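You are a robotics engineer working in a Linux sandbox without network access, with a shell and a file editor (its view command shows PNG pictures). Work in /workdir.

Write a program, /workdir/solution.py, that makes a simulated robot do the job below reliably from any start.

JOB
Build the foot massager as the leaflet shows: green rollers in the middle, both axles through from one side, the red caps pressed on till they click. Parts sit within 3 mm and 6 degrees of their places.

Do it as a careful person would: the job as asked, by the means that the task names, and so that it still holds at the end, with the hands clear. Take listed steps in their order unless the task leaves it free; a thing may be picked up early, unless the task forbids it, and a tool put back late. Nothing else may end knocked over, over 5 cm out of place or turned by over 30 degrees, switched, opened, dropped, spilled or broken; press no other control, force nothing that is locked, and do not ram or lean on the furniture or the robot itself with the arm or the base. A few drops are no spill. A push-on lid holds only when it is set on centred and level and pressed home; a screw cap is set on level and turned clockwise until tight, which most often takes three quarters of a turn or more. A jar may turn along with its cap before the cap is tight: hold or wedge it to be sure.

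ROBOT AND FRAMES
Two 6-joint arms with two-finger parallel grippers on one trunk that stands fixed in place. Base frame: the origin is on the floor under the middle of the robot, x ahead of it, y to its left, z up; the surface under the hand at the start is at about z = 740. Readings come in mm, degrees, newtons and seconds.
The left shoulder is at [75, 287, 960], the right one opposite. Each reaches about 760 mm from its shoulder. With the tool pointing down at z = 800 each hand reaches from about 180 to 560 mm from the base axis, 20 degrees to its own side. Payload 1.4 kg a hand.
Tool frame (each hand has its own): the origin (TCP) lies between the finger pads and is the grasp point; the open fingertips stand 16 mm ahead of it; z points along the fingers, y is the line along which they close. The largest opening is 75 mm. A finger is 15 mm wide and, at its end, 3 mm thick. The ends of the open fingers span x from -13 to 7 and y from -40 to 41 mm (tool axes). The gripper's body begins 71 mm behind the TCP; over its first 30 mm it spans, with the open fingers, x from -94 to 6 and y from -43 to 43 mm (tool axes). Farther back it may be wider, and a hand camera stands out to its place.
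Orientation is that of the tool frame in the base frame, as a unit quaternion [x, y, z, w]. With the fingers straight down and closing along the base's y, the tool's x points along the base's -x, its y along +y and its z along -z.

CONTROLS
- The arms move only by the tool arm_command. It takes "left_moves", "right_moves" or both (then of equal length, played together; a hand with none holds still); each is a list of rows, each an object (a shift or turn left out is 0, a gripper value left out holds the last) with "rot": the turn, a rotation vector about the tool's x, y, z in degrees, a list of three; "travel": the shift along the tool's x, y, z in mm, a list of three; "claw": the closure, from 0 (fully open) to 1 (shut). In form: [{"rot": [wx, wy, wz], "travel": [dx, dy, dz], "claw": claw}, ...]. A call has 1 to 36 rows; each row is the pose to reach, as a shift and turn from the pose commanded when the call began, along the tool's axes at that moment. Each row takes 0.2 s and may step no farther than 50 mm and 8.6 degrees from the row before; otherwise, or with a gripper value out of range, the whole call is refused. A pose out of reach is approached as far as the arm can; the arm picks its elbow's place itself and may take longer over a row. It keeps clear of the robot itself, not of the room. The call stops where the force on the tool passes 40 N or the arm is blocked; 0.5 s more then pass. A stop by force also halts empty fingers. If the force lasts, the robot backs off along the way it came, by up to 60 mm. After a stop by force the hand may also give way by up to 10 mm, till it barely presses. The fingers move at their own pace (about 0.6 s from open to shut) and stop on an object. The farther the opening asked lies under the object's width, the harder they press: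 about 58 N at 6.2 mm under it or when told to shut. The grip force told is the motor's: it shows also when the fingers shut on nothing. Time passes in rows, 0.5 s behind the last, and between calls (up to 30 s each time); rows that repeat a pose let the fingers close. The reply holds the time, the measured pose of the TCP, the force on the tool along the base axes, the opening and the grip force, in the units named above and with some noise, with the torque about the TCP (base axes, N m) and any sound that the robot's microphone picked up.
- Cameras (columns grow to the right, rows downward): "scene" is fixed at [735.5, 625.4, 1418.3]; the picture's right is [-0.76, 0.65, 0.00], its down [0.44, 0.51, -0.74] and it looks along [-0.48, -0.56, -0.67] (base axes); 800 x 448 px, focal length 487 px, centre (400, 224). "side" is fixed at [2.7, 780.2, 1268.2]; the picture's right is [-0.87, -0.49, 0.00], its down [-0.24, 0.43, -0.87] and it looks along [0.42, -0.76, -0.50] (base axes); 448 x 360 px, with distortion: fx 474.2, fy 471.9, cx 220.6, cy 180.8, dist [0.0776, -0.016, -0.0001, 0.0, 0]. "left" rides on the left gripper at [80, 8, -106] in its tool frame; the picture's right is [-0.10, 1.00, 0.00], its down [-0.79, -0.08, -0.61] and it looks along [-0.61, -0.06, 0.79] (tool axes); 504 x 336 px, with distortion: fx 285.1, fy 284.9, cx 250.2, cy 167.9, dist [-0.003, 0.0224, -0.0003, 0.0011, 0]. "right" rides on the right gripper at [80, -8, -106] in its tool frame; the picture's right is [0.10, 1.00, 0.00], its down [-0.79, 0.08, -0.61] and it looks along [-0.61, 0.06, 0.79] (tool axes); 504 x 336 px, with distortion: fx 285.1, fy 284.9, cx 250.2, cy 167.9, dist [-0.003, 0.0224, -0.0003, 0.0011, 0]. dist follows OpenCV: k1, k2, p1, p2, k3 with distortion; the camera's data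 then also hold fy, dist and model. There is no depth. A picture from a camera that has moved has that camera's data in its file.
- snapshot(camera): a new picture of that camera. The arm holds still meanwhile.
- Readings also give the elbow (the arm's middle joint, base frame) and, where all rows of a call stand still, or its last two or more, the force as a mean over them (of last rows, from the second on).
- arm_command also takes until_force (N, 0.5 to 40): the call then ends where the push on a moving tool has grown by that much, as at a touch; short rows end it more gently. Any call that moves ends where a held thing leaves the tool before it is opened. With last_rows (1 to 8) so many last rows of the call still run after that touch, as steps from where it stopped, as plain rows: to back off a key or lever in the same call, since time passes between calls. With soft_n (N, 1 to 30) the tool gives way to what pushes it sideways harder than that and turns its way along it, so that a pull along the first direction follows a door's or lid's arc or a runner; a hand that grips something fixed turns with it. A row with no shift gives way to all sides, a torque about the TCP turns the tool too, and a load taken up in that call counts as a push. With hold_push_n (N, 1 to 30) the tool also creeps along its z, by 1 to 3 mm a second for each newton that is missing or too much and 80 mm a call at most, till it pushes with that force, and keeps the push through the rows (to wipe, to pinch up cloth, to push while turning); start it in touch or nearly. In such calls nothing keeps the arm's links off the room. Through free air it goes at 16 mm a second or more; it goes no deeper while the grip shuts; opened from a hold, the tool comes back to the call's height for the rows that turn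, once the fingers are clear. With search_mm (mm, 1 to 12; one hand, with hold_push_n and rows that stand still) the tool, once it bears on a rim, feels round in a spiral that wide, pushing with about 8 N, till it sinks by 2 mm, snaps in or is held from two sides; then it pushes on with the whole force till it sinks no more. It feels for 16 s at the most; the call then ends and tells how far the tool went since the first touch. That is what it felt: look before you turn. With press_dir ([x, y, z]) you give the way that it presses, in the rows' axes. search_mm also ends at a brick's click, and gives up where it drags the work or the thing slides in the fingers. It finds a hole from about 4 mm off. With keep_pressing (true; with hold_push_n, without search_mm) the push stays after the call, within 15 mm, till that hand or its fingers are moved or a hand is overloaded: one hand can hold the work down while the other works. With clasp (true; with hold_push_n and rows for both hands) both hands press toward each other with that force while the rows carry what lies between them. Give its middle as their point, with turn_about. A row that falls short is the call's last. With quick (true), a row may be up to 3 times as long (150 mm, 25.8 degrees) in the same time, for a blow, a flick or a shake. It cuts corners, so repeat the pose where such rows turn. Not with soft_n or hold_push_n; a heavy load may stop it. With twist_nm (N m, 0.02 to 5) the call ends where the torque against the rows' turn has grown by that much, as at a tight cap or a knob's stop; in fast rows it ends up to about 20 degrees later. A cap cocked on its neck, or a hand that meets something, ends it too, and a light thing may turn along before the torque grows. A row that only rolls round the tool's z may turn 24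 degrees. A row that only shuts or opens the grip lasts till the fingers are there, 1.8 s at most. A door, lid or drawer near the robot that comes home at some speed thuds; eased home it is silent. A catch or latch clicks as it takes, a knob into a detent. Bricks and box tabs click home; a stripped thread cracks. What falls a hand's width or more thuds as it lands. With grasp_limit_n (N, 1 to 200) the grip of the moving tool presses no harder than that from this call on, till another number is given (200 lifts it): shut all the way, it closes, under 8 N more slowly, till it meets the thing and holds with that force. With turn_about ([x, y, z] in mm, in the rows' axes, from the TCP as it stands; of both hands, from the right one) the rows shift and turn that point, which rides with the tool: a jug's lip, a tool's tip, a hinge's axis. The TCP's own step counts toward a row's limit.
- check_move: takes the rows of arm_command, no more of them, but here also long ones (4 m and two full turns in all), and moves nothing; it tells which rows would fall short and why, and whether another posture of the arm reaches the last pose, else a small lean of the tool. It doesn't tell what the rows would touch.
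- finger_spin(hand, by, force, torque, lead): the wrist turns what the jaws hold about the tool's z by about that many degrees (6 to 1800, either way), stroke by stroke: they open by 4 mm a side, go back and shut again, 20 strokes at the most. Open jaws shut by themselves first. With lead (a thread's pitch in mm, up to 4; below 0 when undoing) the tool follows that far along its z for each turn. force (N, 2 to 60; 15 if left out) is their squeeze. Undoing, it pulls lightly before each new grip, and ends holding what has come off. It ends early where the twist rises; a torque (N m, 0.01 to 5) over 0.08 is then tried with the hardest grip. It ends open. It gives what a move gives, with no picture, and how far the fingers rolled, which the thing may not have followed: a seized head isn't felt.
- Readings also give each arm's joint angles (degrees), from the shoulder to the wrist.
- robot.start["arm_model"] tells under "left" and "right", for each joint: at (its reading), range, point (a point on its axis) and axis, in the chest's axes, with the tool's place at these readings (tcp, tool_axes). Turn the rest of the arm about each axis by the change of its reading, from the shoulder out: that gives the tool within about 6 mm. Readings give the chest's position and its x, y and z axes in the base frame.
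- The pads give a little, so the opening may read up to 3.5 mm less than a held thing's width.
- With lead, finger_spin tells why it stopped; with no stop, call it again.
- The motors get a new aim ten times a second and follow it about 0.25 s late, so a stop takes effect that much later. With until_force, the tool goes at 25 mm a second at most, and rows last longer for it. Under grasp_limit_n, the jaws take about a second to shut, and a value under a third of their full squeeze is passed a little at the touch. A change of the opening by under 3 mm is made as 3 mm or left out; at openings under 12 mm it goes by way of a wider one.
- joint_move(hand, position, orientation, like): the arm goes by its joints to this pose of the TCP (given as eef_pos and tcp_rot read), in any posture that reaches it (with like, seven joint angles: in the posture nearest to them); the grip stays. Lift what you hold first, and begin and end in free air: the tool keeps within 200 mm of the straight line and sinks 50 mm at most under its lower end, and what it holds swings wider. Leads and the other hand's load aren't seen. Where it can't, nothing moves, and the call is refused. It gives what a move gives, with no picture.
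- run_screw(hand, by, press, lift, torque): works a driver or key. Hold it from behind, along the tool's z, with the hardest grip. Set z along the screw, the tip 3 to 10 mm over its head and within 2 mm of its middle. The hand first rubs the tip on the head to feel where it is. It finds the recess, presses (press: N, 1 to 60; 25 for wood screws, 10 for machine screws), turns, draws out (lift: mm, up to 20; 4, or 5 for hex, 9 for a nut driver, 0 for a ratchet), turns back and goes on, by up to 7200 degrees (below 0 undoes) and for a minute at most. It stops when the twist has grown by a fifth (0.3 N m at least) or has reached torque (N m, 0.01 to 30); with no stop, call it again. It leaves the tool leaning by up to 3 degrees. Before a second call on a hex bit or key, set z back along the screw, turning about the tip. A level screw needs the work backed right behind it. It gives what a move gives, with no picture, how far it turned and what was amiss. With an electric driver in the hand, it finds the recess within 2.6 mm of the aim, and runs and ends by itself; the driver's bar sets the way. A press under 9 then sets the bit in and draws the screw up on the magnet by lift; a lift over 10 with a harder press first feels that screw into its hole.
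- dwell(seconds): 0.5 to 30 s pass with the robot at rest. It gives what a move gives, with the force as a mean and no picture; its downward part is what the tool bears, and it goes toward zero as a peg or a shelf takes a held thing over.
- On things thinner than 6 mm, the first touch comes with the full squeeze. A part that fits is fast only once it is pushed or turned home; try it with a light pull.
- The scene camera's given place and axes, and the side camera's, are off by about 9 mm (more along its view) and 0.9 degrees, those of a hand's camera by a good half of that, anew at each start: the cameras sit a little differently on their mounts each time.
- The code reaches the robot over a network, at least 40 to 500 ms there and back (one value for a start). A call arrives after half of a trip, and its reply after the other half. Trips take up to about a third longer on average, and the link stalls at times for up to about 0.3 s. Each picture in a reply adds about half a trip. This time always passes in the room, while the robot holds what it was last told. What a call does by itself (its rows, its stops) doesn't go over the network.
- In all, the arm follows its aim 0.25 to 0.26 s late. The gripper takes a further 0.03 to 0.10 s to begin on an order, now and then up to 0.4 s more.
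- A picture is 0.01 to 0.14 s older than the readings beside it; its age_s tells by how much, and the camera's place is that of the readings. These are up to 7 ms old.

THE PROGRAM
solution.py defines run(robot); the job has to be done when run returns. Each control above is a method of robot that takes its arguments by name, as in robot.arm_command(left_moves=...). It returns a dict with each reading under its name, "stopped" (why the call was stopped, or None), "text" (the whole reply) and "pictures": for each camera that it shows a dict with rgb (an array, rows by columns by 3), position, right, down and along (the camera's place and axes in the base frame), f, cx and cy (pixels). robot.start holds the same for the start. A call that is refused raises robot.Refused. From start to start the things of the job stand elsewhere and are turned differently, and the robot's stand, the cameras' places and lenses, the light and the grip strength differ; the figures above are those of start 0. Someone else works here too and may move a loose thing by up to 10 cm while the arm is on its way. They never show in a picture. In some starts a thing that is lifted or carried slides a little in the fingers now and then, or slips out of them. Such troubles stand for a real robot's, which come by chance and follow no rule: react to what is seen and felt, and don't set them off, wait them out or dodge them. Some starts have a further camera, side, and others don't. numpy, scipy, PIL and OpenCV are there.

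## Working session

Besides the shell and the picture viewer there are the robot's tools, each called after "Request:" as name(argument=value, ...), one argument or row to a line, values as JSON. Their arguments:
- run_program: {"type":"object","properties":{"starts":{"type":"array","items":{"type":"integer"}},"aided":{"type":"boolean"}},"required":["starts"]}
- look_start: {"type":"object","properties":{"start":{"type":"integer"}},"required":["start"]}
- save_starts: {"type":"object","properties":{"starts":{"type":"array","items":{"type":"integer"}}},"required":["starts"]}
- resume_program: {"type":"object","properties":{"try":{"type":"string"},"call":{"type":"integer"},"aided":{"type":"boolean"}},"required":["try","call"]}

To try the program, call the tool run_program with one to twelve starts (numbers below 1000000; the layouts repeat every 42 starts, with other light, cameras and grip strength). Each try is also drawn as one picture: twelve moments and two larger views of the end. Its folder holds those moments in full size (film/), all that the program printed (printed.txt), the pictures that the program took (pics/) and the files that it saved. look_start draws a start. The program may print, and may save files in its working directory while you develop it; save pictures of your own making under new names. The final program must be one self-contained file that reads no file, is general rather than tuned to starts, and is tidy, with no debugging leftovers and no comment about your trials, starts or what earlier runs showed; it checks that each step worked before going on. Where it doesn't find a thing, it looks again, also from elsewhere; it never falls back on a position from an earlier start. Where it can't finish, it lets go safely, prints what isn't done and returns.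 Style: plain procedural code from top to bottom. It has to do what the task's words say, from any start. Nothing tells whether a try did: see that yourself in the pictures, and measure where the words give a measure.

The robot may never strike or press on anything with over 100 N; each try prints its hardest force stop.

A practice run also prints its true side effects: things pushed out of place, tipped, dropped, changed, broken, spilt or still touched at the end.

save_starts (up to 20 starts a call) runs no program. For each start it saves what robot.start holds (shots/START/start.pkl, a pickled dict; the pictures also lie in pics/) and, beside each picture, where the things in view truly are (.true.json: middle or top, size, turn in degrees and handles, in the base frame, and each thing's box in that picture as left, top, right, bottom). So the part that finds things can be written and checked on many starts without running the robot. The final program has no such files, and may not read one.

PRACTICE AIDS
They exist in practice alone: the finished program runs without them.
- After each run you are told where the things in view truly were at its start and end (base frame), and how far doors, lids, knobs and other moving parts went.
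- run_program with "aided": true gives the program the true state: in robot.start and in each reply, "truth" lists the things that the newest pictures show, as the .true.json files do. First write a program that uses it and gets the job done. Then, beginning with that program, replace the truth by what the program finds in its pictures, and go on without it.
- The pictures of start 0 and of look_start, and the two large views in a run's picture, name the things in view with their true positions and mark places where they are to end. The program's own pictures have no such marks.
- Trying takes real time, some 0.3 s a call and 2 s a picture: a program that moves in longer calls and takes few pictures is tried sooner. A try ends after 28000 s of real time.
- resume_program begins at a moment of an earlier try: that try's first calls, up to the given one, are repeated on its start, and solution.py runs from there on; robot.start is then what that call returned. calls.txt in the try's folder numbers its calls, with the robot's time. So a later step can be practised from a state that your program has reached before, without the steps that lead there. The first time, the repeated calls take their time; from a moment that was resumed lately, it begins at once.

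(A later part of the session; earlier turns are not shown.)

```bash
cd /workdir && cat src/j_steps.py src/k_main.py; cat build.py; cat dev/main.py; cat dev/ed.py
```

```text
# ---------------------------------------------------------------- the rollers

def see_rollers():
    """Measure the seated rollers along their axis. Those that have left their cradles count as loose again."""
    views = {side: see_frame("right", yaw_of(world["frame"]) + 90, 55 * side) for side in (-1, 1)}
    dump("seated2", list(views.values()))  #D
    rollers, strays = seated(ROLLERS), []
    for part in rollers:
        part["seat"][0, 3] = np.clip(part["seat"][0, 3], -ROLLER_LENGTH, ROLLER_LENGTH)
    for part in rollers:
        near = [view for side, view in views.items() if side != -part["side"]]
        found = fit_part(near, place_of(part), part["kind"], [4, 2, 0.5, 0.01, 0.5, 3], things(part)[1:])
        offset = to_step(inv(place_of(part)) @ found["place"])
        if found["sure"] and abs(offset[1]) < 3.5 and abs(offset[5]) < 8:
            part["seat"] = part["seat"] @ shift(x=offset[0])
        elif not seated(["axle"], np.sign(part["seat"][1, 3])):
            strays.append(part)
        say("   seated", part["kind"], part["seat"][:2, 3], found["agree"], found["share"], offset, "STRAY" if strays and strays[-1] is part else "")  #D
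    for side, view in views.items(): show(view, things()[:1] + [(place_of(p), SHAPES[p["kind"]]) for p in world["parts"] if "seat" in p], f"seated{side}")  #D
    for part in strays:
        forget(part)
    for kind in {part["kind"] for part in strays}:
        search(kind, "right", world["frame"][:3, 3])


def over_frame(hand, spot):
    """Bring the hand to a pose that depends on the frame's place, and see from there that the frame is there."""
    for _ in range(3):
        travel(hand, spot())
        view = snap(hand)
        if not take_in_frame(view):
            see_frame(hand)
        elif miss(hand, spot()) < 12:
            return view
    raise Mishap("the frame isn't where it was")


def lay_roller(kind, row, side):
    """Lower a roller into its cradle. An outer one comes down clear of its cheek and is then pushed up to it."""
    hand = WORKER[kind]
    fetch(kind)
    held = arms[hand]["held"]
    others = {part["side"]: part["seat"][0, 3] for part in seated(ROLLERS, row)}
    if not side:
        x = (others[1] + others[-1]) / 2
    else:
        x = side * max(OUTER_SEAT - 5, (OUTER_SEAT + ROLLER_LENGTH + side * others.get(0, -20 * side)) / 2)
    lean = lean_at(hand, [shift(z=z) @ seat(kind, row, x) for z in (50, 5)], inv(held["grip"]), ROLLER_GAP, things())

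    def spot(dx=0, z=50):
        return world["frame"] @ shift(z=z) @ seat(kind, row, x + dx) @ turn(x=lean) @ inv(held["grip"])

    if not sight_held(hand, [over_frame(hand, spot)]):
        sight_from_other(hand, (x, row * ROW, 60), 280, [(60, 40)])
    touched_frame()
    for dx in (0, 2.5, -2.5, 5, -5) if 0 in others or not side else (0, -3 * side, -6 * side):
        settle(hand, spot(dx, 49), 0.8, focus(loose=tool(hand)[2, :3]))
        if creep(hand, spot(dx, 4), 7, 3) or not side and miss(hand, spot(dx, 4)) < 7:
            break
        check_hold(hand)
        move(hand, spot(dx, 49), touching=True)
    else:
        raise Mishap("the roller meets something on its way down")
    if side:
        dx = side * (OUTER_SEAT + 3) - x
        creep(hand, spot(dx, 0), 6)
    settle(hand, spot(dx, -0.5), 1.2, tries=2)
    check_hold(hand)
    say("laid", lean, dx, apply(inv(world["frame"]), held_place(hand)[:3, 3]))  #D
    release(hand, ROLLER_GAP, spot()[:3, :3] @ held["grip"][:3, 2] * 45)
    world["parts"].append(dict(kind=kind, side=side, seat=seat(kind, row, side * OUTER_SEAT)))


def shift_roller(part, distance):
    """Slide a seated roller along the frame's x."""
    hand, hold = "right", shift(z=4) @ HOLD[part["kind"]]
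    lean = lean_at(hand, [shift(x, 0, z) @ part["seat"] for x, z in ((0, 45), (0, 2), (distance / 2, 2))],
                   hold, ROLLER_GAP, things(part))

    def spot(z=45):
        return world["frame"] @ part["seat"] @ turn(x=lean) @ shift(z=z) @ hold

    set_gap(hand, ROLLER_GAP)
    over_frame(hand, spot)
    settle(hand, spot(), 1.0, focus(loose=tool(hand)[2, :3]))
    touched_frame()
    if creep(hand, spot(0), 12):
        settle(hand, spot(0), 1.0, tries=4)
        if shut(hand, 2 * ROLLER_RADIUS):
            goal = shift(*world["frame"][:3, 0] * distance) @ tool(hand)
            creep(hand, goal, 5)
            settle(hand, goal, 0.7, tries=3)
            say("shifted", part["kind"], distance, to_step(inv(world["frame"]) @ tool(hand) @ inv(goal) @ world["frame"]))  #D
            part["seat"] = shift(x=distance) @ part["seat"]
    release(hand, ROLLER_GAP, (spot() - spot(0))[:3, 3])


def fill_row(row):
    """Lay the rollers that a row lacks: first the brown ones at the cheeks, then the green one between them."""
    for _ in range(10):
        held = arms["right"]["held"]
        if not held and seated(ROLLERS):
            see_rollers()
        there = {part["side"]: part for part in seated(ROLLERS, row)}
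        lacking = [side for side in (-1, 1, 0) if side not in there]
        astray = [part for side, part in there.items() if side and side * part["seat"][0, 3] < PITCH]
        if not lacking:
            return
        if lacking == [0] and astray and not held:
            shift_roller(astray[0], astray[0]["side"] * (OUTER_SEAT + 2) - astray[0]["seat"][0, 3])
        else:
            lay_roller("brown" if lacking[0] else "green", row, lacking[0])
        say("TRUTH", truth_local())  #D
    raise Mishap("the rollers don't stay in their cradles")


def space_rollers():
    """Spread the rollers evenly, which their axles have dragged to one side."""
    for _ in range(5):
        see_rollers()
        jobs = []
        for part in seated(ROLLERS):
            x, goal = part["seat"][0, 3], part["side"] * PITCH
            if not -1.2 < (x - goal) * (part["side"] or 1) < (1.9 if part["side"] else 1.2):
                jobs.append((part, goal - np.clip(x, -OUTER_SEAT, OUTER_SEAT)))
        if not jobs:
            return
        for part, distance in sorted(jobs, key=lambda job: -job[0]["side"] * np.sign(job[1])):
            shift_roller(part, distance)
        say("TRUTH", truth_local())  #D
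    raise Mishap("the rollers don't stay evenly spaced")


# ---------------------------------------------------------------- the axles

AXLE_STAGES = (-157, -140, -100, -58, -18, 2)     # each ends just past a place where the tip may catch
TIP_OFFSETS = ((0, 0), (0, -2), (0, 2), (2, 0), (-2, 0), (0, -4), (3, -2), (-3, -2))


def watch_frame(before):
    """Follow the frame with the right camera, which stands still. Gives the new fit and how far it was pushed along."""
    seen = fit_frame(snap("right"), before["place"])
    if not seen["score"]:
        raise Mishap("the frame isn't where it was")
    moved = to_step(inv(before["place"]) @ seen["place"])
    touched_frame(world["frame"] @ flat(*moved[:2], 0, moved[5]))
    return seen, moved[0]


def push_axle(row):
    """Push an axle through a row. Where its tip catches, draw it back a little and aim it beside the last try."""
    hand = "left"
    fetch("axle")
    held = arms[hand]["held"]
    lean = lean_at(hand, [seat("axle", row, x) for x in (-AXLE_TRAVEL, 5)], HOLD["axle"])

    def spot(x, y=0, z=0):
        """The axle at x from home, with its tip set off by y and z: once well inside, by a tilt about the hole."""
        depth = SHAFT_LENGTH + x - 7
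        aside = turn(0, -z / depth / RAD, y / depth / RAD) if depth > 40 else shift(0, y, z)
        return world["frame"] @ seat("axle", row, 7) @ aside @ shift(x=x - 7) @ turn(x=lean) @ inv(held["grip"])

    park("right")
    travel(hand, raised(hand, spot(-AXLE_TRAVEL)))
    sight_from_other(hand, (-80, 0, 45), 310, [(115, 45)])
    weights = focus(apply(held["grip"], [(0, 0, 0), (SHAFT_LENGTH, 0, 0)]), held["grip"][:3, 0])
    travel(hand, spot(-AXLE_TRAVEL))
    settle(hand, spot(8 - AXLE_TRAVEL), 1.2, weights)
    sight_from_other(hand, (-80, 0, 30), 310, [(105, 45), (140, 10)])
    spare = line(hand, arms[hand]["q"], spot(5), 70)
    view = look("right", apply(world["frame"], (0, 0, 25)), yaw_of(world["frame"]) + 160, 30, 320, 28, spare)
    seen = fit_frame(view, world["frame"]) if view else dict(score=0)
    if not seen["score"] or gap_between(seen["place"], world["frame"])[0] > 6:
        raise Mishap("the frame isn't where it was")
    settle(hand, spot(10 - AXLE_TRAVEL), 1.0, weights)
    touched_frame()
    for x in AXLE_STAGES:
        for offset in TIP_OFFSETS:
            if any(offset):
                creep(hand, spot(x - 26), 12, 8, weights)
                settle(hand, spot(x - 24, *offset), 1.0, weights, 4)
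            done = creep(hand, spot(x, *offset), 8, 4, weights) and settle(hand, spot(x, *offset), 2, weights, 3)
            seen, pushed = watch_frame(seen)
            say("axle in", x, offset, done, pushed, to_step(inv(spot(x) @ held["grip"]) @ held_place(hand)), truth_local("steel"))  #D
            check_hold(hand)
            if x > 0 or done and pushed < 3:
                break
        else:
            raise Mishap("the axle has caught on its way")
    release(hand, OPENING["axle"], spot(0)[:3, :3] @ held["grip"][:3, :3] @ (-8, 0, 30))
    world["parts"].append(dict(kind="axle", seat=seat("axle", row)))


# ---------------------------------------------------------------- the caps

CAP_OFFSETS = ((0, 0), (0, -2), (0, 2), (2, 0), (-2, 0))
FLEX = 0.05     # the share by which the joints give way further than they read


def strain(hand, point, way):
    """Degrees by which the joints give way for each newton of a push through a point.

    A command far ahead of its hand counts as a block, so the push is aimed as far downward as
    keeps that lead short.
    """
    arm = arms[hand]
    _, axes, points = chain(hand, arm["q"] + arm["zero"], arm["base"])
    effect = jacobian(axes, points, point)[:3]
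    for down in np.arange(0, 0.65, 0.1):
        give = (way - (0, 0, down)) @ effect / RAD / 1000 / STIFFNESS
        if norm(effect @ give) < 4.2:
            break
    say("strain", hand, down, give * 30)  #D
    return give


def clicked():
    """Whether the cap was heard to snap on, and not to pop off since."""
    return world["sounds"][-1:] in (["snap"], ["click"])


def squeeze(point, way, span):
    """Press the hands together along a line, harder and harder, until something clicks.

    The joints are commanded as much further as they give way, so that the hands keep their poses.
    False if the hands are held further apart than span.
    """
    poses = {hand: tool(hand) for hand in HANDS}
    give = {hand: strain(hand, point, SIDE[hand] * way) for hand in HANDS}
    extra = {hand: np.zeros(6) for hand in HANDS}
    bent = {hand: arms[hand]["q"] for hand in HANDS}
    distance, closed = (poses["right"] - poses["left"])[:3, 3] @ way - span, 0
    for force in range(4, 36, 2):
        aims = {}
        for hand, share in zip(HANDS, (0.35, -0.65)):
            q = line(hand, bent[hand], shift(*way * closed * share) @ poses[hand], 50)[-1]
            extra[hand] = np.clip(extra[hand] + 0.3 * (q - bent[hand]), -3, 3)
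            aims[hand] = [q + arms[hand]["droop"] + extra[hand] + (1 + FLEX) * force * give[hand]]
        if force > 12 and closed < distance - 4 or any(abs(aims[hand][0] - arms[hand]["q"])[0] > 9.7 for hand in HANDS):
            break
        done = command(aims, hold=1)
        bent = {hand: arms[hand]["q"] - done * FLEX * force * give[hand] for hand in HANDS}
        closed = sum(SIDE[hand] * (tool(hand, bent[hand]) - poses[hand])[:3, 3] @ way for hand in HANDS)
        say("squeeze", force, done, *[to_step(inv(world["frame"]) @ tool(h, bent[h]) @ inv(poses[h]) @ shift(*point) @ pose(world["frame"][:3, :3])) - np.r_[apply(inv(world["frame"]), point), 0, 0, 0] for h in HANDS], closed - distance, world["frame"][:3, :3].T @ world["robot"].last["left_force"], world["frame"][:3, :3].T @ world["robot"].last["right_force"], np.array([(arms[h]["aim"] - arms[h]["q"])[0] for h in HANDS]))  #D
        if DEBUG_SQUEEZE: snap("right"); say("      ", truth_local("axle"))  #D
        if not done or clicked():
            break
    command({hand: list(np.linspace(arm["aim"], bent[hand] + arm["droop"], 13)[1:]) for hand, arm in arms.items()}, 1)
    say("eased", *[to_step(inv(world["frame"]) @ tool(h) @ inv(poses[h]) @ shift(*point) @ pose(world["frame"][:3, :3])) - np.r_[apply(inv(world["frame"]), point), 0, 0, 0] for h in HANDS], world["robot"].last["left_force"], world["robot"].last["right_force"])  #D
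    return clicked() or closed > distance - 4


def stands_out(view, part):
    """How far a seated axle or cap is seen from its place, along its own x, or None if it isn't seen."""
    found = fit_part([view], place_of(part), part["kind"], [4, 0.5, 0.5, 0.01, 0.1, 0.1], things(part))
    say("   home", part["kind"], found["agree"], found["share"], found["sure"], to_step(inv(place_of(part)) @ found["place"]))  #D
    show(view, [(world["frame"], FRAME), (found["place"], SHAPES[part["kind"]])], "home", gripper_of(view) + things(part))  #D
    return to_step(inv(place_of(part)) @ found["place"])[0] if found["sure"] else None


def take_end(part):
    """Take a seated axle by its head, or a cap on its tip. Gives how far that stands from home."""
    kind = part["kind"]
    hand, hold = WORKER[kind], BACKING if kind == "axle" else HOLD[kind]
    lean = lean_at(hand, [shift(z=z) @ part["seat"] for z in (0, 45)], hold, OPENING[kind], things()[:1])

    def spot(x=-25, z=45):
        return place_of(part) @ turn(x=lean) @ shift(x, 0, z) @ hold

    arms[hand]["claw"] = 1 - OPENING[kind] / 75
    out = min(stands_out(over_frame(hand, spot), part) or 0, 0)
    move(hand, spot(out - 4, 24))
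    settle(hand, spot(out - 4, 24), 1.5)
    touched_frame()
    if creep(hand, spot(out, 0), 9):
        settle(hand, spot(out, 0), 1.2, tries=4)
    if not shut(hand, 2 * KNOB):
        if kind == "cap":
            forget(part)
        raise Mishap("the fingers missed the " + kind + " part at the frame")
    return -out


def offer_cap(row):
    """Slip a cap over the tip of an axle, whose head the left hand takes. Gives how far it is from home."""
    hand = "right"
    fetch("cap")
    held = arms[hand]["held"]
    aside = shift(0, *CAP_OFFSETS[world["misses"] % len(CAP_OFFSETS)])
    lean = lean_at(hand, [seat("cap", row, x) for x in (35, 0)], HOLD["cap"])

    def spot(x=30, z=32):
        return world["frame"] @ aside @ shift(z=z) @ seat("cap", row, x) @ turn(x=lean) @ inv(held["grip"])

    over_frame(hand, spot)
    sight_from_other(hand, (70, 15 * row, 45), 260, [(50, 40), (-15, 40)])
    say("TRUTH", truth_local("axle"), "thought", apply(inv(world["frame"]), held_place(hand)[:3, 3]))  #D
    out = take_end(*seated(["axle"], row))
    backing = tool("left")
    check_hold(hand)
    weights = focus(apply(held["grip"], [(0, 0, 0), (40, 0, 0)]), held["grip"][:3, 0])
    move(hand, spot(26, 0))
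    settle(hand, spot(22, 0), 0.8, weights)
    for x in (17, 13, 9, 5):
        if not creep(hand, spot(x, 0), 5, 2, weights):
            break
    check_hold(hand)
    return out + (tool(hand) - spot(0, 0) + backing - tool("left"))[:3, 3] @ world["frame"][:3, 0]


def press_cap(row):
    """Press a cap on the tip of an axle, whose head the left hand holds against it."""
    if seated(["cap"], row):
        distance = sum(take_end(part) for part in seated(["cap", "axle"], row)[::-1])
    else:
        distance = offer_cap(row)
    cap, way = dict(kind="cap", seat=seat("cap", row)), world["frame"][:3, 0]
    span = (tool("right") - tool("left"))[:3, 3] @ way - distance
    world["sounds"] = []
    touched_frame()
    for _ in range(3):
        if not clicked() and not squeeze(middle_of(cap), way, span):
            world["misses"] += 1
            raise Mishap("the cap hasn't gone on the axle")
    if arms["right"]["held"]:
        check_hold("right")
        world["parts"].append(cap)
    set_gap("right", OPENING["cap"])
    for hand in HANDS:
        release(hand, OPENING["cap"], -50 * tool(hand)[:3, 2])
    if not clicked():
        raise Mishap("the cap hasn't clicked")


# ---------------------------------------------------------------- the job

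def look_round():
    """Find the frame and the parts, and calibrate both arms.

    If one arm cannot see the frame, this is done again once the frame has been brought nearer.
    """
    for _ in range(2):
        world["views"] = []
        if not find_frame(survey("left") + survey("right")):
            raise Mishap("the frame is not to be seen")
        map_table(25)
        for hand in ("right", "left"):
            study_frame(hand, 5)
        map_table(0)
        for kind in SHAPES:
            register(world["views"], kind)
        say("parts", [(p["kind"], p["place"][:3, 3], round(yaw_of(p["place"]))) for p in world["parts"]])  #D
        if all(map(trained, HANDS)):
            return
        place_frame()


def set_frame():
    """Stand the frame at the place of work and refine the calibration there."""
    place_frame()
    for hand in HANDS:
        study_frame(hand, 5)
    world["work place"] = world["frame"]
    say("misfits", [round(s["misfit"]) for s in world["sightings"]], [arms[h]["zero"] for h in HANDS])  #D


def build_row(row):
    fill_row(row)
    push_axle(row)


def square_frame():
    """Stand the frame where the shoulders can bear a hard push along the axles, if it can be moved."""
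    if leverage(world["frame"][None]) > LONGEST_LEVER and world["misses"] < 3:
        world["misses"] += 1
        set_frame()


def check_build():
    """Space the rollers, and see that the axles and the caps are home."""
    space_rollers()
    for hand, kind, x in (("left", "axle", -70), ("right", "cap", 70)):
        view = see_frame(hand, yaw_of(world["frame"]) + 90, x)
        for part in seated([kind]):
            out = stands_out(view, part)
            if out is None or abs(out) > 3:
                raise Mishap("the " + kind + " part isn't home")


def recover():
    """Bring both hands up from the work, and look for what they have lost."""
    lost = []
    for hand in ("right", "left"):
        arm = arms[hand]
        if arm["held"] and slipped(hand):
            lost.append((arm["held"]["kind"], hand, held_place(hand)[:3, 3]))
            arm["held"] = None
        elif not arm["held"] and arm["claw"] == 1:
            set_gap(hand, min(arm["gap"] + 14, 75))
        draw_back(hand)
        if not arm["held"]:
            arm["claw"] = 0.0
    for kind, hand, near in lost:
        search(kind, hand, near)


def attempt(step, *details):
    """Do a step, afresh after each mishap. Tells whether it was done."""
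    world["misses"] = 0
    for failures in range(9):
        world["failures"] = failures
        try:
            if failures:
                recover()
            if max(np.divide(gap_between(world.get("work place", world["frame"]), world["frame"]), (30, 10))) > 1:
                set_frame()
            step(*details)
            return True
        except (Mishap, world["robot"].Refused) as mishap:
            print("Mishap:", mishap)
            say("MISHAP", mishap, "\n", traceback.format_exc().split("\n")[-4:-2], truth_local()); checkpoint(f"mishap{DEV['n']}")  #D
    return False


def let_go():
    """Put down what the hands hold and take them out of the way."""
    for hand in HANDS:
        try:
            recover()
            if arms[hand]["held"]:
                park(OTHER[hand])
                put_down(hand)
            park(hand)
        except (Mishap, world["robot"].Refused) as mishap:
            print("Mishap:", mishap)


STEPS = [("finding the parts", look_round), ("setting the frame", set_frame),
         ("the first row of rollers and its axle", build_row, 1), ("the second row and its axle", build_row, -1),
         ("squaring the frame", square_frame), ("the first cap", press_cap, 1), ("the second cap", press_cap, -1),
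         ("spacing the rollers", check_build)]


def run(robot):
    world.update(robot=robot, frame=np.eye(4), sightings=[], stands=[], views=[], parts=[], sounds=[])
    for hand in HANDS:
        set_up_arm(hand, robot.start)
    note(robot.start)
    for hand in HANDS:
        sight_fingers(prepare(hand, robot.start["pictures"][hand]))
    for i, (_, *step) in enumerate(STEPS):
        if not attempt(*step):
            print("Not done:", ", ".join(name for name, *_ in STEPS[i:]))
            break
    else:
        print("The massager is built.")
    let_go()


"""build.py final | dev [extra.py]"""
import sys,glob,re
src=''.join(open(f).read() for f in sorted(glob.glob('/workdir/src/*.py')))
if sys.argv[1]=='final':
    src=''.join(l for l in src.splitlines(True) if not l.rstrip().endswith('#D')).rstrip()+'\n'
else:
    src+=open('/workdir/dev/devkit.py').read()
    opt=dict(a.split('=') for a in sys.argv[2:])
    src+=f"RESUME={opt.get('resume') and glob.glob('/workdir/runs/'+opt['resume'].replace(':','*/state_')+'.pkl')[0]!r}\nSTOP={opt.get('stop')!r}\n"
    if opt.get('resume'):
        import pickle;f=glob.glob('/workdir/runs/'+opt['resume'].replace(':','*/state_')+'.pkl')[0];print(f,'call',pickle.load(open(f,'rb'))[2]['n'])
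    src+=open('/workdir/dev/'+opt.get('main','main.py')).read()
compile(src,'solution.py','exec')
open('/workdir/solution.py','w').write(src)
print(len(src.splitlines()),'lines')

NAMES = ["studied", "placed", "row1", "row-1", "squared", "cap1", "cap-1", "spaced"]
def run(robot):
    robot = Spy(robot)
    world.update(robot=robot, frame=np.eye(4), sightings=[], stands=[], views=[], parts=[], sounds=[], failures=0)
    if RESUME: restore(RESUME); note(robot.start) if "left_eef_pos" in robot.start else None
    else:
        for hand in HANDS: set_up_arm(hand, robot.start)
        note(robot.start)
        for hand in HANDS: sight_fingers(prepare(hand, robot.start["pictures"][hand]))
    skip = bool(RESUME)
    if RESUME and "state_mishap" in RESUME:
        first = DEV["stage"]; recover(); skip = False
    else: first = 0
    try:
        for i, (name, (_, *step)) in enumerate(zip(NAMES, STEPS)):
            if i < first: continue
            if skip: skip = not RESUME.endswith(f"state_{name}.pkl"); continue
            DEV["stage"] = i
            if not attempt(*step): say("NOT DONE", name); print("NOT DONE", name); break
            say("TRUTH", truth_local()); checkpoint(name)
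            if name == STOP: break
        else: say("BUILT"); print("BUILT")
        let_go()
    except Exception:
        say(traceback.format_exc()); checkpoint("failed")
    say("real", time.time() - DEV["t0"])
def sub(f,a,b,n=1):
    f='/workdir/'+(f if '.' in f else 'src/'+f+'.py')
    s=open(f).read(); assert s.count(a)>=1,(f,a); open(f,'w').write(s.replace(a,b) if n==0 else s.replace(a,b,n))
def redef(f,name,new):
    """replace a top-level def"""
    import re
    f='/workdir/'+(f if '.' in f else 'src/'+f+'.py');s=open(f).read();a=s.index('def '+name+'(')
    m=re.search(r'\n\n\n(?=\S)',s[a:]);b=a+m.start() if m else len(s.rstrip())
    open(f,'w').write(s[:a]+new.strip('\n')+s[b:] if new.strip() else s[:a]+s[b+3:])
```

```bash
cd /workdir && cat lg; cat dev/devkit.py | head -120; ./lg 039_start23 | tail -90 | cut -c1-260
```

```text
#!/bin/bash
# lg [prefix] : print the log of a run without the trivial lines
if [ -n "$1" ]; then d=$(ls -d /workdir/runs/$1*/ | head -1); else d=$(ls -d /workdir/runs/*/ | tail -1); fi
echo $d; cut -c1-190 $d/log.txt | grep -v -e 'settle [a-z]* \[[0-9.]*\]$' -e CHECKPOINT -e '~~~' -e '   identify'


# ======== development only
import pickle, time, os, sys, traceback
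from PIL import Image
np.set_printoptions(precision=1, suppress=True, linewidth=200)
DEV = dict(n=0, trace=[], shown=0, t=0, truth={}, t0=time.time(), offline=False)
PAL = np.array([(0,0,0),(60,90,200),(128,128,128),(240,200,100),(130,60,20),(255,0,0),(0,200,0)], np.uint8)
def say(*a):
    text = f"[{DEV['n']} {DEV['t']:.0f}s] " + " ".join(f"{x:.2f}" if isinstance(x, float) else str(x) for x in a)
    if DEV["offline"]: print(text); return
    with open("log.txt", "a") as f: f.write(text + "\n")
def trace(hand, path, aims, way, before, touching):
    DEV["trace"].append(dict(n=DEV["n"], hand=hand, goal=path[-1], aim=aims[-1], way=way, before=before, q=arms[hand]["q"], touching=touching, rows=len(path), droop=arms[hand]["droop"].copy()))
def draw(view, items=(), k=2, gamma=.8, blockers=None, lab=False):
    im = cv2.resize(PAL[view['label']] if lab else (255*(view['rgb'].clip(0,255)/255)**gamma).astype(np.uint8), None, fx=k, fy=k, interpolation=cv2.INTER_NEAREST if lab else cv2.INTER_CUBIC)
    for place, shape in items:
        P, N = outline(view, place, shape, gripper_of(view) if blockers is None else blockers); uv = pixels(view, apply(place, P))
        if len(uv) == 0: continue
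        o = find_edges(view, uv, N, shape, 3)
        for u, x in zip(uv, o): cv2.circle(im, tuple(int(round(a)) for a in (u+.5)*k-.5), 1, (255,0,255) if np.isnan(x) else (0,255,255) if abs(x) < 2*shape['rough'] else (255,255,0), -1)
    return im
def show(view, items, name, blockers=None):
    if DEV["offline"]: return
    Image.fromarray(draw(view, items, blockers=blockers)).save(f"o{DEV['n']:03d}_{name}.jpg", quality=88)
def checkpoint(name):
    keep = {k: v for k, v in world.items() if k != "robot"}
    def slim(v): return {k: (x if k not in ("rgb", "light") else x.astype(np.float16)) for k, x in v.items()}
    memo = {}
    def one(v, full):
        if id(v) not in memo: memo[id(v)] = slim(v) if full else {k: x for k, x in v.items() if k in ("hand", "q")}
        return memo[id(v)]
    keep["views"] = [one(v, name in ("survey", "studied")) for v in world["views"]]
    if name not in ("survey", "studied"): keep["views"] = []
    keep["sightings"] = [dict(s, view=one(s["view"], False)) for s in world["sightings"]]
    pickle.dump((arms, keep, DEV), open(f"state_{name}.pkl", "wb")); say("CHECKPOINT", name)
def dump(name, views, **more):
    if DEV["offline"]: return
    slim = [{k: (x if k not in ("rgb", "light") else x.astype(np.float16)) for k, x in v.items()} for v in views]
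    keep = {k: v for k, v in world.items() if k in ("frame", "parts")}
    pickle.dump((arms, keep, slim, more, DEV["truth"][max(DEV["truth"])] if DEV["truth"] else None), open(f"d{DEV['n']:03d}_{name}.pkl", "wb"))
def undump(path):
    A, W, V, more, T = pickle.load(open(path, "rb"))
    arms.clear(); arms.update(A); world.update(W); DEV["truth"] = {0: T} if T else {}
    for v in V:
        for k in ("rgb", "light"): v[k] = v[k].astype(np.float32)
    return V, more
def restore(path):
    A, W, D = pickle.load(open(path, "rb"))
    arms.clear(); arms.update(A); world.update(W); DEV.update({k: D[k] for k in ("n", "t", "truth", "stage") if k in D})
    for v in world["views"]:
        for k in ("rgb", "light"): v[k] = v[k].astype(np.float32)
class Spy:
    def __init__(self, robot): self.robot = robot; self.start = robot.start; self.Refused = robot.Refused; self.see(robot.start)
    def see(self, r):
        DEV["t"] = r.get("t", DEV["t"])
        if "left_force" in r: self.last = r
        if r.get("truth"): DEV["truth"][DEV["n"]] = r["truth"]
        if "text" in r and not DEV["offline"]: open("texts.txt", "a").write(f"--- {DEV['n']}\n" + r["text"] + "\n")
        odd = [l for l in r.get("text", "").split("\n") if l and not l.startswith(("t:", "left", "right", "chest", "stops so far"))]
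        if odd and "t" in r and DEV["n"]: say("TEXT", odd)
        return r
    def __getattr__(self, name):
        def call(**k):
            r = getattr(self.robot, name)(**k); DEV["n"] += 1
            return self.see(r)
        return call
def truth(name=""):
    if not DEV["truth"]: return []
    return [(t["name"][:6], t["centre"], t["yaw"], t["tilt"]) for t in DEV["truth"][max(DEV["truth"])] if name in t["name"]]
DEBUG_SQUEEZE = False
def truth_local(only=""):
    """true parts in the true frame's axes"""
    T = DEV["truth"][max(DEV["truth"])] if DEV["truth"] else []
    F = [t for t in T if "frame" in t["name"]]
    if not F: return "no frame"
    yaw = F[0]["yaw"] + (0 if np.sin(F[0]["yaw"] * RAD) < 0 else 180)
    f = flat(*F[0]["centre"][:2], TABLE_Z, yaw)
    return f"frame {F[0]['centre']} {yaw} " + " ".join(f"{t['name'][:4]}{apply(inv(f), t['centre'])}{t['tilt'] if t['tilt'] != 90 else ''}" for t in T if only in t["name"] and "frame" not in t["name"] and norm(apply(inv(f), t["centre"])[:2]) < 130)
[850 1177s]    look right 0 0 0 1
[852 1179s] frame seen right 146 0.98 [ 0.2 -1.2 -0.1 -0.6  0.2  0.2]
[852 1179s]    seated brown [-38.5  33. ] 24 0.63 [-0.5 -0.5  0.  -0.  -0.   0.2] 
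[852 1179s]    seated brown [40.5 33. ] 33 0.63 [-1.5  0.5 -0.  -0.  -0.   0.8] 
[852 1179s]    seated green [ 0.5 33. ] 48 1.00 [-0.5  0.   0.   0.  -0.  -0.1] 
[852 1179s]    seated brown [-40.5 -33. ] 53 0.84 [ 1.5 -1.5  0.1 -0.  -0.  -0.6] 
[852 1179s]    seated brown [ 41.7 -33. ] 61 0.97 [-2.7 -0.3  0.  -0.  -0.   0.3] 
[852 1179s]    seated green [ -0.1 -33. ] 99 1.00 [-0.1 -0.1  0.2 -0.  -0.  -0.1] 
[855 1186s] frame seen right 96 0.92 [-1.8 -0.6 -1.  -0.  -0.1 -0.1]
[857 1189s]    settle right [1.  1.1 0.7]
[859 1191s]    settle right [4.4 2. ]
[865 1196s]    settle right [1.6 1.  2.1 0.3]
[866 1198s] shut right 42.20
[869 1201s]    settle right [2.4 1.3 0.7]
[869 1201s] shifted brown -2.16 [-0.6  0.7 -0.4  0.3  0.2  0.1]
[871 1204s] TRUTH frame [387.0, -1.0, 767.0] 269.0 ribb[-41.6  33.3  34. ] stud[ -0.4 -33.   34. ] ribb[39.4 32.7 34. ] ribb[ 40.6 -33.3  34. ] stud[ 0.4 33.  34. ] ribb[-40.4 -32.7  34. ] s
[871 1204s]    look right 0 12 0 1
[873 1210s] frame seen right 108 0.96 [-0.3  0.6 -0.1 -0.2 -0.2 -0.1]
[873 1210s]    look right 0 0 0 1
[875 1212s] frame seen right 144 0.99 [ 0.9 -1.   0.1 -0.5  0.1  0.2]
[875 1212s]    seated brown [-43.  33.] 35 0.69 [ 4.  -0.2  0.   0.   0.  -0.2] 
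[875 1212s]    seated brown [40.6 33. ] 36 0.69 [-1.6  0.5  0.  -0.  -0.   1.4] 
[875 1212s]    seated green [-0.1 33. ] 79 1.00 [ 0.6  0.1  0.1  0.   0.  -0.3] 
[875 1212s]    seated brown [-40.4 -33. ] 54 0.89 [ 1.4 -1.   0.1 -0.  -0.  -1.4] 
[875 1212s]    seated brown [ 41.4 -33. ] 61 0.97 [-2.4 -0.3  0.   0.  -0.   0. ] 
[875 1212s]    seated green [ -0.2 -33. ] 94 1.00 [ 0.1 -0.1  0.2  0.  -0.  -0.1] 
[878 1219s] frame seen right 101 0.94 [-0.9 -0.5 -0.5 -0.   0.2  0. ]
[883 1225s] shut right 42.20
[886 1228s]    settle right [1.5 1.2 0.6]
[886 1228s] shifted brown 1.80 [-0.4  0.5 -0.1  0.   0.  -0.2]
[888 1231s] TRUTH frame [387.0, -1.0, 767.0] 269.0 ribb[-41.6  33.3  34. ] stud[ -0.4 -33.   34. ] ribb[39.4 32.7 34. ] ribb[ 40.6 -33.3  34. ] stud[ 0.4 33.  34. ] ribb[-40.4 -32.7  34. ] s
[888 1231s] MISHAP the rollers don't stay evenly spaced 
 ['  File "solution.py", line 1800, in space_rollers', '    raise Mishap("the rollers don\'t stay evenly spaced")'] frame [387.0, -1.0, 767.0] 269.0 ribb[-41.6  33.3  34. ] stud[ -0.4 -33.  
[890 1233s]    look right 0 12 0 1
[892 1238s] frame seen right 96 0.99 [-0.2  0.4 -0.1 -0.2 -0.3 -0.1]
[892 1238s]    look right 0 0 0 1
[894 1240s] frame seen right 123 0.98 [ 0.9 -0.6 -0.2 -0.4 -0.2  0.1]
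[894 1240s]    seated brown [-39.  33.] 20 0.51 [ 0.8  0.2 -0.   0.   0.   0.8] 
[894 1240s]    seated brown [39.3 33. ] 23 0.66 [-0.3  0.5 -0.   0.  -0.  -0.2] 
[894 1240s]    seated green [ 0.1 33. ] 51 1.00 [-0.2  0.1 -0.  -0.   0.   0.1] 
[894 1240s]    seated brown [-40.3 -33. ] 44 0.96 [ 1.3 -0.8  0.   0.  -0.  -0.2] 
[894 1240s]    seated brown [ 40.8 -33. ] 54 0.93 [-1.8 -0.1 -0.  -0.  -0.  -0.7] 
[894 1240s]    seated green [ -0.2 -33. ] 99 1.00 [-0.  -0.1  0.1  0.  -0.   0.7] 
[897 1246s] frame seen right 101 0.92 [-0.4 -0.6  0.2  0.1 -0.3 -0.1]
[899 1249s]    settle right [1.2 1.5 0.2]
[901 1251s]    settle right [5.5 0.9]
[905 1255s] shut right 42.40
[909 1259s]    settle right [1.3 1.  0.8 0.8]
[909 1259s] shifted brown -1.70 [ 0.6  0.4  0.   0.2  0.1 -0.1]
[914 1265s] frame seen right 129 0.98 [ 0.4 -0.6 -0.5  0.   0.   0.2]
[919 1271s] shut right 42.40
[921 1273s]    settle right [0.7 0.6]
[921 1273s] shifted brown 1.39 [ 0.8 -0.1 -0.1 -0.1 -0.2  0.2]
[923 1276s] TRUTH frame [387.0, -1.0, 767.0] 269.0 ribb[-42.6  33.3  34. ] stud[ -0.4 -33.   34. ] ribb[41.4 32.7 34. ] ribb[ 40.6 -33.3  34. ] stud[ 0.4 33.  34. ] ribb[-40.4 -32.7  34. ] s
[923 1276s]    look right 0 12 0 1
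[925 1281s] frame seen right 92 0.95 [-0.7  1.   0.3 -0.2 -0.1 -0.3]
[925 1281s]    look right 0 0 0 1
[927 1283s] frame seen right 124 0.98 [ 0.7 -0.8 -0.1 -0.3 -0.1  0.1]
[927 1283s]    seated brown [-43.6  33. ] 35 0.71 [ 4.6 -0.4  0.  -0.   0.  -0.7] 
[927 1283s]    seated brown [40.9 33. ] 35 0.71 [-1.9  0.2 -0.1 -0.  -0.  -0.1] 
[927 1283s]    seated green [ 0.1 33. ] 94 1.00 [ 0.   0.2  0.2 -0.  -0.  -0.4] 
[927 1283s]    seated brown [-40.1 -33. ] 41 0.89 [ 1.1 -1.6  0.   0.  -0.  -1. ] 
[927 1283s]    seated brown [ 40.7 -33. ] 54 0.93 [-1.7 -0.2 -0.1  0.  -0.1  0.1] 
[927 1283s]    seated green [ -0.2 -33. ] 100 0.99 [ 0.  -0.2  0.1  0.  -0.1  0.9] 
[930 1290s] frame seen right 99 0.93 [-1.3 -0.4 -0.6 -0.  -0.1 -0. ]
[935 1296s] shut right 42.50
[939 1300s]    settle right [2.2 1.8 0.8 0.7]
[939 1300s] shifted brown 1.80 [-0.1  0.7  0.1  0.  -0.  -0.1]
[941 1303s] TRUTH frame [387.0, -1.0, 767.0] 269.0 ribb[-40.6  33.3  34. ] stud[ -0.4 -33.   34. ] ribb[41.4 32.7 34. ] ribb[ 40.6 -33.3  34. ] stud[ 0.4 33.  34. ] ribb[-40.4 -32.7  34. ] s
[941 1303s]    look right 0 12 0 1
[943 1308s] frame seen right 95 0.99 [-0.1  0.5  0.1 -0.2 -0.1 -0. ]
[943 1308s]    look right 0 0 0 1
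[945 1310s] frame seen right 123 0.98 [ 0.5 -0.7 -0.  -0.5  0.   0.2]
[945 1310s]    seated brown [-39.7  33. ] 23 0.59 [ 0.7  0.1 -0.  -0.   0.   0.8] 
[945 1310s]    seated brown [41. 33.] 32 0.65 [-2.   0.3 -0.   0.  -0.  -0.1] 
[945 1310s]    seated green [ 0.4 33. ] 83 0.99 [-0.4  0.   0.1  0.  -0.1  0.4] 
[945 1310s]    seated brown [-40.1 -33. ] 47 0.98 [ 1.1 -0.9  0.  -0.  -0.  -0.5] 
[945 1310s]    seated brown [ 40.8 -33. ] 56 0.97 [-1.8 -0.4 -0.1 -0.  -0.  -0.3] 
[945 1310s]    seated green [ -0.1 -33. ] 98 1.00 [-0.1 -0.1  0.1  0.  -0.1  0.8] 
[946 1313s]    look left 0 0 0 1
[948 1316s] frame seen left 104 0.96 [-0.8 -0.5 -1.3 -0.3  0.1  0. ]
[948 1316s]    home axle 18 1.00 1 [-0.7  0.1  0.   0.   0.  -0. ]
[948 1316s]    home axle 21 0.95 1 [-0.8  0.   0.   0.   0.  -0. ]
[949 1320s]    look right 0 0 0 1
[951 1323s] frame seen right 112 0.96 [ 0.6  0.1 -1.2 -0.5  0.1  0.1]
[951 1323s]    home cap 19 1.00 1 [-0.2 -0.1  0.   0.  -0.   0. ]
[951 1323s]    home cap 24 1.00 1 [-0.3 -0.1  0.   0.  -0.   0. ]
[951 1323s] TRUTH frame [387.0, -1.0, 767.0] 269.0 ribb[-40.6  33.3  34. ] stud[ -0.4 -33.   34. ] ribb[41.4 32.7 34. ] ribb[ 40.6 -33.3  34. ] stud[ 0.4 33.  34. ] ribb[-40.4 -32.7  34. ] s
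[951 1323s] BUILT
[956 1331s] real 1395.51
```

```bash
cd /workdir && ls runs | tail -12; ./lg 039_start10 | grep -n -i "home\|squeeze\|MISHAP\|eased\|HALT\|strain" | cut -c1-250 | head -90
```

```text
038_start28
038_start37
038_start5
038_start9
039_start10
039_start15
039_start23
039_start4
039_start5
039_start6
039_start8
039_start9
338:[668 1054s]    home axle 18 0.69 1 [ 0.6 -0.   0.  -0.   0.   0. ]
342:[682 1072s] strain left 0.30 [ 8.4  1.4 -2.1 -7.2 -7.7  0. ]
343:[682 1072s] strain right 0.00 [  8.1  -1.1  -2.4  -5.8 -16.7   0.2]
344:[683 1073s] squeeze 4 True [ 0.3 -0.3  0.   0.1  0.  -0. ] [-1.5 -1.   0.8 -0.1  0.2  0.1] -2.04 [-3.  -0.5  0.2] [ 2.8 -0.3 -1.2] [1.  0.9]
345:[684 1074s] squeeze 6 True [ 2.7 -2.1 -0.5  0.1  0.1 -0.3] [-5.5 -3.   1.1 -0.2  0.4  0.7] 4.35 [-3.7 -1.7  0. ] [ 2.6  0.8 -1.3] [1.3 1.1]
346:[685 1075s] squeeze 8 True [ 3.3 -2.3 -0.7  0.1  0.3 -0.3] [-5.9 -3.1  0.7 -0.5 -0.   0. ] 5.43 [-7.7 -2.8  1. ] [ 7.3 -3.   0. ] [2. 2.]
347:[686 1076s] squeeze 10 True [ 3.5 -2.3 -0.7  0.   0.3 -0.2] [-6.3 -3.3  0.5 -0.5 -0.1  0.1] 5.97 [-7.4 -0.7  1.1] [ 9.4 -2.3  0.2] [2.5 2.6]
348:[687 1078s] squeeze 12 True [ 3.8 -2.4 -1.3  0.1  0.5 -0.3] [-6.4 -3.3  0.4 -0.4 -0.4  0.2] 6.48 [-11.5  -1.7   2.4] [10.6 -2.6 -0.8] [2.9 3. ]
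349:[688 1079s] squeeze 14 True [ 4.  -2.4 -1.4  0.   0.5 -0.2] [-6.6 -3.2  0.1 -0.4 -0.6  0.3] 6.89 [-12.2  -1.6   3.1] [11.9 -4.6  0.2] [3.4 3.4]
350:[689 1080s] squeeze 16 True [ 3.9 -2.8 -1.8 -0.3  0.7 -0.2] [-7.1 -3.5 -0.2 -0.4 -0.7  0.3] 7.32 [-13.8  -3.9   3.1] [13.3 -3.   1. ] [3.9 3.8]
351:[690 1081s] squeeze 18 True [ 4.3 -2.6 -2.5 -0.2  0.9 -0.2] [-7.3 -3.3 -0.  -0.4 -0.8  0.3] 8.04 [-15.9  -0.8   5. ] [14.7 -3.4  1.1] [4.2 4.2]
352:[691 1082s] squeeze 20 True [ 4.4 -2.6 -2.5 -0.1  0.8 -0.2] [-7.4 -3.5 -0.  -0.6 -0.9  0.3] 8.27 [-16.6  -0.4   6.9] [16.5 -4.5  2.1] [4.7 4.6]
353:[692 1083s] squeeze 22 True [ 4.6 -2.6 -2.5 -0.2  0.9 -0.2] [-7.4 -3.3 -0.3 -0.5 -0.9  0.3] 8.42 [-19.2  -0.9   6.9] [18.  -3.1  0.3] [5.1 5.1]
354:[693 1084s] squeeze 24 True [ 4.7 -3.  -2.5 -0.1  0.9 -0.3] [-7.7 -3.5  0.  -0.6 -0.9  0.3] 8.85 [-20.3  -1.7   8.1] [19.1 -2.2  0.5] [5.5 5.4]
355:[694 1086s] squeeze 26 True [ 4.8 -2.6 -2.5 -0.1  0.9 -0.2] [-7.9 -3.2 -0.  -0.6 -1.   0.2] 9.19 [-21.2  -1.6   8. ] [22.2 -3.4 -0.6] [5.9 5.9]
356:[695 1087s] squeeze 28 True [ 4.9 -2.5 -2.6 -0.1  0.9 -0.2] [-7.9 -3.6 -0.1 -0.6 -1.1  0.2] 9.32 [-23.2  -1.    8.1] [23.5 -2.4  1. ] [6.4 6.3]
357:[696 1088s] squeeze 30 True [ 4.8 -2.1 -2.5 -0.1  0.9 -0.1] [-8.4 -3.4 -0.3 -0.6 -1.1  0.2] 9.75 [-24.5  -0.    9.2] [24.4 -1.7  1.2] [6.8 6.6]
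358:[697 1089s] squeeze 32 True [ 5.  -2.3 -2.3 -0.1  0.9 -0.1] [-8.6 -3.3 -0.2 -0.6 -1.   0.2] 10.10 [-26.2   0.1  10. ] [25.8 -0.6  0.7] [7.2 7. ]
360:[698 1090s] HALT stopped in row 1 (left hand): the arm was blocked (hand on something outside); the commanded pose is now the measured one []
361:[698 1090s] squeeze 34 False [ 5.  -4.6 -5.8  0.4  1.9 -0.6] [-5.9 -2.9 -1.  -0.1 -3.1  0.6] 7.92 [-2.5  0.8  1.1] [ 1.5  0.5 -1.2] [-0. -0.]
362:[699 1093s] eased [ 4.8 -4.5 -5.9  0.4  1.9 -0.6] [-6.7 -3.2 -0.9 -0.2 -2.8  0.7] [0.9, 1.1, 0.4] [0.5, -1.1, 0.9]
363:[699 1093s] strain left 0.30 [ 8.4  1.4 -2.2 -7.8 -8.2 -0.2]
364:[699 1093s] strain right 0.00 [  8.1  -1.3  -2.7  -6.9 -16.8  -0.2]
365:[700 1094s] squeeze 4 True [-0.3  0.2 -0.2 -0.  -0.   0. ] [ 0.2 -0.  -0.  -0.1  0.1 -0.2] 8.11 [-4.8 -0.3  0.8] [ 5.   0.9 -1. ] [1.2 1.1]
366:[701 1096s] squeeze 6 True [-0.4  0.8 -0.  -0.1 -0.   0.2] [ 0.4 -0.2  0.1 -0.1  0.  -0.2] 7.77 [-5.3  2.6  1.2] [ 5.7 -0.2 -0.9] [1.7 1.6]
367:[702 1097s] squeeze 8 True [-0.7  1.1  0.2 -0.  -0.   0.2] [ 0.1 -0.4 -0.1 -0.2  0.1 -0.3] 7.86 [-8.1  2.   2.6] [ 8.1 -0.5 -1.4] [2.3 2.1]
368:[703 1098s] squeeze 10 True [-0.7  1.2  0.3 -0.  -0.1  0.2] [-0.1 -0.5  0.4 -0.1  0.  -0.3] 7.92 [-11.2  -0.1   2.3] [ 9.1  1.8 -0.1] [3.  2.6]
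369:[704 1099s] squeeze 12 True [-1.2  1.7  0.2 -0.   0.   0.3] [-0.2 -0.6  0.3 -0.1  0.  -0.2] 7.63 [-12.7  -0.7   3.2] [12.   0.6 -1.3] [3.6 3.1]
370:[705 1100s] squeeze 14 True [-1.   1.5  0.  -0.   0.1  0.2] [-0.3 -0.6  0.1 -0.1  0.  -0.2] 7.92 [-15.6  -2.    3.7] [12.9  1.3 -0.5] [4.1 3.5]
371:[706 1101s] squeeze 16 True [-0.9  1.1 -0.8  0.2  0.4  0.2] [-0.5 -0.7  0.1 -0.   0.  -0. ] 8.24 [-15.5   1.4   5.2] [13.9 -0.6 -2.4] [4.5 4.1]
372:[707 1103s] squeeze 18 True [-0.8  1.3 -1.8  0.4  0.8  0.3] [-0.8 -0.7 -0.  -0.  -0.  -0. ] 8.63 [-16.5   1.9   5.6] [15.6  0.9 -1.1] [4.9 4.5]
373:[708 1104s] squeeze 20 True [-0.6  1.2 -2.   0.4  0.8  0.2] [-1.3 -0.8  0.2 -0.  -0.   0. ] 9.44 [-19.3   2.5   7.2] [17.9 -2.3 -3.1] [5.4 5. ]
374:[709 1105s] squeeze 22 True [-0.4  1.1 -2.4  0.5  1.   0.2] [-1.7 -1.1  0.1 -0.1 -0.1 -0.1] 10.03 [-21.9   1.3   8.2] [19.8 -2.5 -2.5] [5.8 5.5]
375:[710 1106s] squeeze 24 True [-0.   0.6 -3.   0.5  1.1  0.1] [-1.7 -1.   0.1 -0.  -0.4 -0.2] 10.51 [-22.4  -0.2   6.5] [20.7  0.  -2.5] [6.2 5.8]
376:[711 1107s] squeeze 26 True [ 0.   0.8 -3.5  0.5  1.3  0.2] [-1.7 -1.1  0.1 -0.1 -0.5 -0.3] 10.62 [-24.7   0.3   8.2] [21.2 -0.1 -2.5] [6.6 6.3]
377:[712 1108s] HALT None ['right hand out of reach, approached as far as the arm can: row 1 (row 1: the arm would meet the other arm; short by 7.0 mm and 2.0 degrees)']
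378:[712 1108s] squeeze 28 False [ 4.3 -1.5 -1.4  0.8  0.9 -0.3] [-6.7 -0.6  1.8  0.3  0.1  0.3] 19.67 [-24.6   0.6  10.2] [21.5  2.5 -2.2] [-0. -0.]
379:[713 1112s] eased [ 4.2 -1.5 -1.8  0.8  0.9 -0.3] [-6.7 -0.6  1.7  0.3  0.1  0.3] [1.2, 25.0, 8.5] [0.8, -21.9, -3.1]
380:[713 1112s] strain left 0.30 [ 8.4  1.3 -2.3 -8.1 -8.6 -0.3]
381:[713 1112s] strain right 0.00 [  8.1  -1.4  -2.9  -7.4 -16.8  -0.2]
383:[714 1112s] HALT stopped in row 1 (left hand): the arm was blocked (hand on something outside); the commanded pose is now the measured one ['left hand out of reach, approached as far as the 
384:[714 1112s] squeeze 4 False [-5.4  1.5 -6.   0.4  1.6  0.3] [ 7.7  0.8 -1.7  0.4 -2.6 -0.2] 7.37 [-2.   0.7  1. ] [0.6 0.5 0.6] [-0. -0.]
385:[715 1116s] eased [-5.2  1.2 -5.7  0.3  1.6  0.2] [ 7.2  0.5 -1.7  0.3 -2.4 -0.2] [1.0, 0.9, -0.1] [0.2, -1.5, 0.3]
386:[720 1124s] MISHAP the cap hasn't clicked 
387: ['  File "solution.py", line 2001, in press_cap', '    raise Mishap("the cap hasn\'t clicked")'] frame [389.0, -55.0, 767.0] -90.0 ribb[-37.  34.  34.] stud[  3. -33.  34.] ribb[42. 33. 34.
389:[724 1129s]    home cap 0 0.00 0 [0. 0. 0. 0. 0. 0.]
394:[738 1146s] MISHAP the fingers missed the cap part at the frame 
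395: ['  File "solution.py", line 1949, in take_end', '    raise Mishap("the fingers missed the " + kind + " part at the frame")'] frame [389.0, -55.0, 767.0] -90.0 ribb[-37.  34.  34.] stud[  3
413:[777 1214s]    home axle 39 1.00 1 [-4.1  0.   0.1  0.  -0.  -0. ]
420:[801 1244s] strain left 0.30 [ 8.4  1.4 -2.  -7.  -7.7 -0. ]
421:[801 1244s] strain right 0.00 [  8.1  -1.   -2.1  -5.1 -16.8  -0. ]
422:[802 1245s] squeeze 4 True [ 1.2 -0.2  0.5 -0.  -0.1  0. ] [-4.   0.3  2.2  0.   1.2  0.2] -12.60 [-3.9  0.6  0.7] [ 2.2  1.3 -2.7] [1.1 1.1]
423:[803 1246s] squeeze 6 True [ 2.4 -1.2 -0.2 -0.   0.1 -0.2] [-6.1 -0.2  1.3  0.3  0.5  0.4] -9.16 [-7.6 -2.5 -0.1] [ 4.7  2.4 -2.3] [1.6 1.6]
424:[804 1247s] squeeze 8 True [ 5.9 -1.7 -1.1  0.7  0.4 -0.4] [-10.9  -1.9   1.    0.1   0.4   0.6] -0.74 [-7.1 -1.5  2.2] [ 5.8  0.4 -2.5] [1.7 1.6]
425:[805 1248s] squeeze 10 True [ 6.2 -1.1 -3.2  0.8  1.  -0.3] [-11.9  -1.5   0.6  -0.2  -0.3  -0.2] 0.80 [-9.  -0.3  2.7] [ 8.   3.2 -2.5] [2.3 2.6]
426:[806 1249s] squeeze 12 True [ 6.3 -1.1 -4.   0.7  1.2 -0.3] [-12.3  -1.8   0.3  -0.2  -0.7  -0.2] 1.40 [-11.8  -2.4   2.6] [10.4  0.9 -2.1] [2.7 3. ]
427:[807 1251s] squeeze 14 True [ 6.1 -0.9 -4.3  0.6  1.2 -0.2] [-12.6  -1.5   0.3  -0.2  -0.6  -0.3] 1.45 [-13.1  -1.5   3.9] [13.1  1.9 -1.8] [3.1 3.5]
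428:[808 1252s] squeeze 16 True [ 6.2 -0.9 -4.7  0.5  1.3 -0.2] [-12.7  -1.6  -0.2  -0.1  -0.8  -0.2] 1.68 [-13.8  -2.    4.1] [13.7 -1.  -1.4] [3.5 3.8]
430:[809 1253s] squeeze 18 True [ 6.6 -1.1 -4.   0.4  1.3 -0.2] [-13.3  -1.4  -0.   -0.   -0.8  -0.1] 2.65 [-15.4  -2.8   5.4] [15.1 -1.1 -0.8] [3.9 4.1]
431:[810 1256s] eased [ 7.2 -2.5 -5.3  0.5  1.6 -0.5] [-14.2  -1.6   0.   -0.   -0.8  -0.1] [1.0, 0.1, 0.5] [2.5, -0.9, -1.6]
448:[847 1330s] MISHAP neither hand can take the cap part 
449: ['  File "solution.py", line 1571, in relay_plan', '    raise Mishap("neither hand can take the " + kind + " part")'] frame [388.0, -56.0, 767.0] -91.0 ribb[-35.6  33.4  34. ] stud[  3.6 -3
450:[850 1337s] MISHAP neither hand can take the cap part 
451: ['  File "solution.py", line 1571, in relay_plan', '    raise Mishap("neither hand can take the " + kind + " part")'] frame [388.0, -56.0, 767.0] -91.0 ribb[-35.6  33.4  34. ] stud[  3.6 -3
452:[852 1340s] MISHAP neither hand can take the cap part 
453: ['  File "solution.py", line 1571, in relay_plan', '    raise Mishap("neither hand can take the " + kind + " part")'] frame [388.0, -56.0, 767.0] -91.0 ribb[-35.6  33.4  34. ] stud[  3.6 -3
454:[854 1343s] MISHAP neither hand can take the cap part 
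455: ['  File "solution.py", line 1571, in relay_plan', '    raise Mishap("neither hand can take the " + kind + " part")'] frame [388.0, -56.0, 767.0] -91.0 ribb[-35.6  33.4  34. ] stud[  3.6 -3
456:[856 1346s] MISHAP neither hand can take the cap part 
457: ['  File "solution.py", line 1571, in relay_plan', '    raise Mishap("neither hand can take the " + kind + " part")'] frame [388.0, -56.0, 767.0] -91.0 ribb[-35.6  33.4  34. ] stud[  3.6 -3
458:[858 1349s] MISHAP neither hand can take the cap part 
459: ['  File "solution.py", line 1571, in relay_plan', '    raise Mishap("neither hand can take the " + kind + " part")'] frame [388.0, -56.0, 767.0] -91.0 ribb[-35.6  33.4  34. ] stud[  3.6 -3
460:[860 1352s] MISHAP neither hand can take the cap part 
461: ['  File "solution.py", line 1571, in relay_plan', '    raise Mishap("neither hand can take the " + kind + " part")'] frame [388.0, -56.0, 767.0] -91.0 ribb[-35.6  33.4  34. ] stud[  3.6 -3
462:[862 1355s] MISHAP neither hand can take the cap part 
463: ['  File "solution.py", line 1571, in relay_plan', '    raise Mishap("neither hand can take the " + kind + " part")'] frame [388.0, -56.0, 767.0] -91.0 ribb[-35.6  33.4  34. ] stud[  3.6 -3
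464:[864 1358s] MISHAP neither hand can take the cap part 
465: ['  File "solution.py", line 1571, in relay_plan', '    raise Mishap("neither hand can take the " + kind + " part")'] frame [388.0, -56.0, 767.0] -91.0 ribb[-35.6  33.4  34. ] stud[  3.6 -3
```

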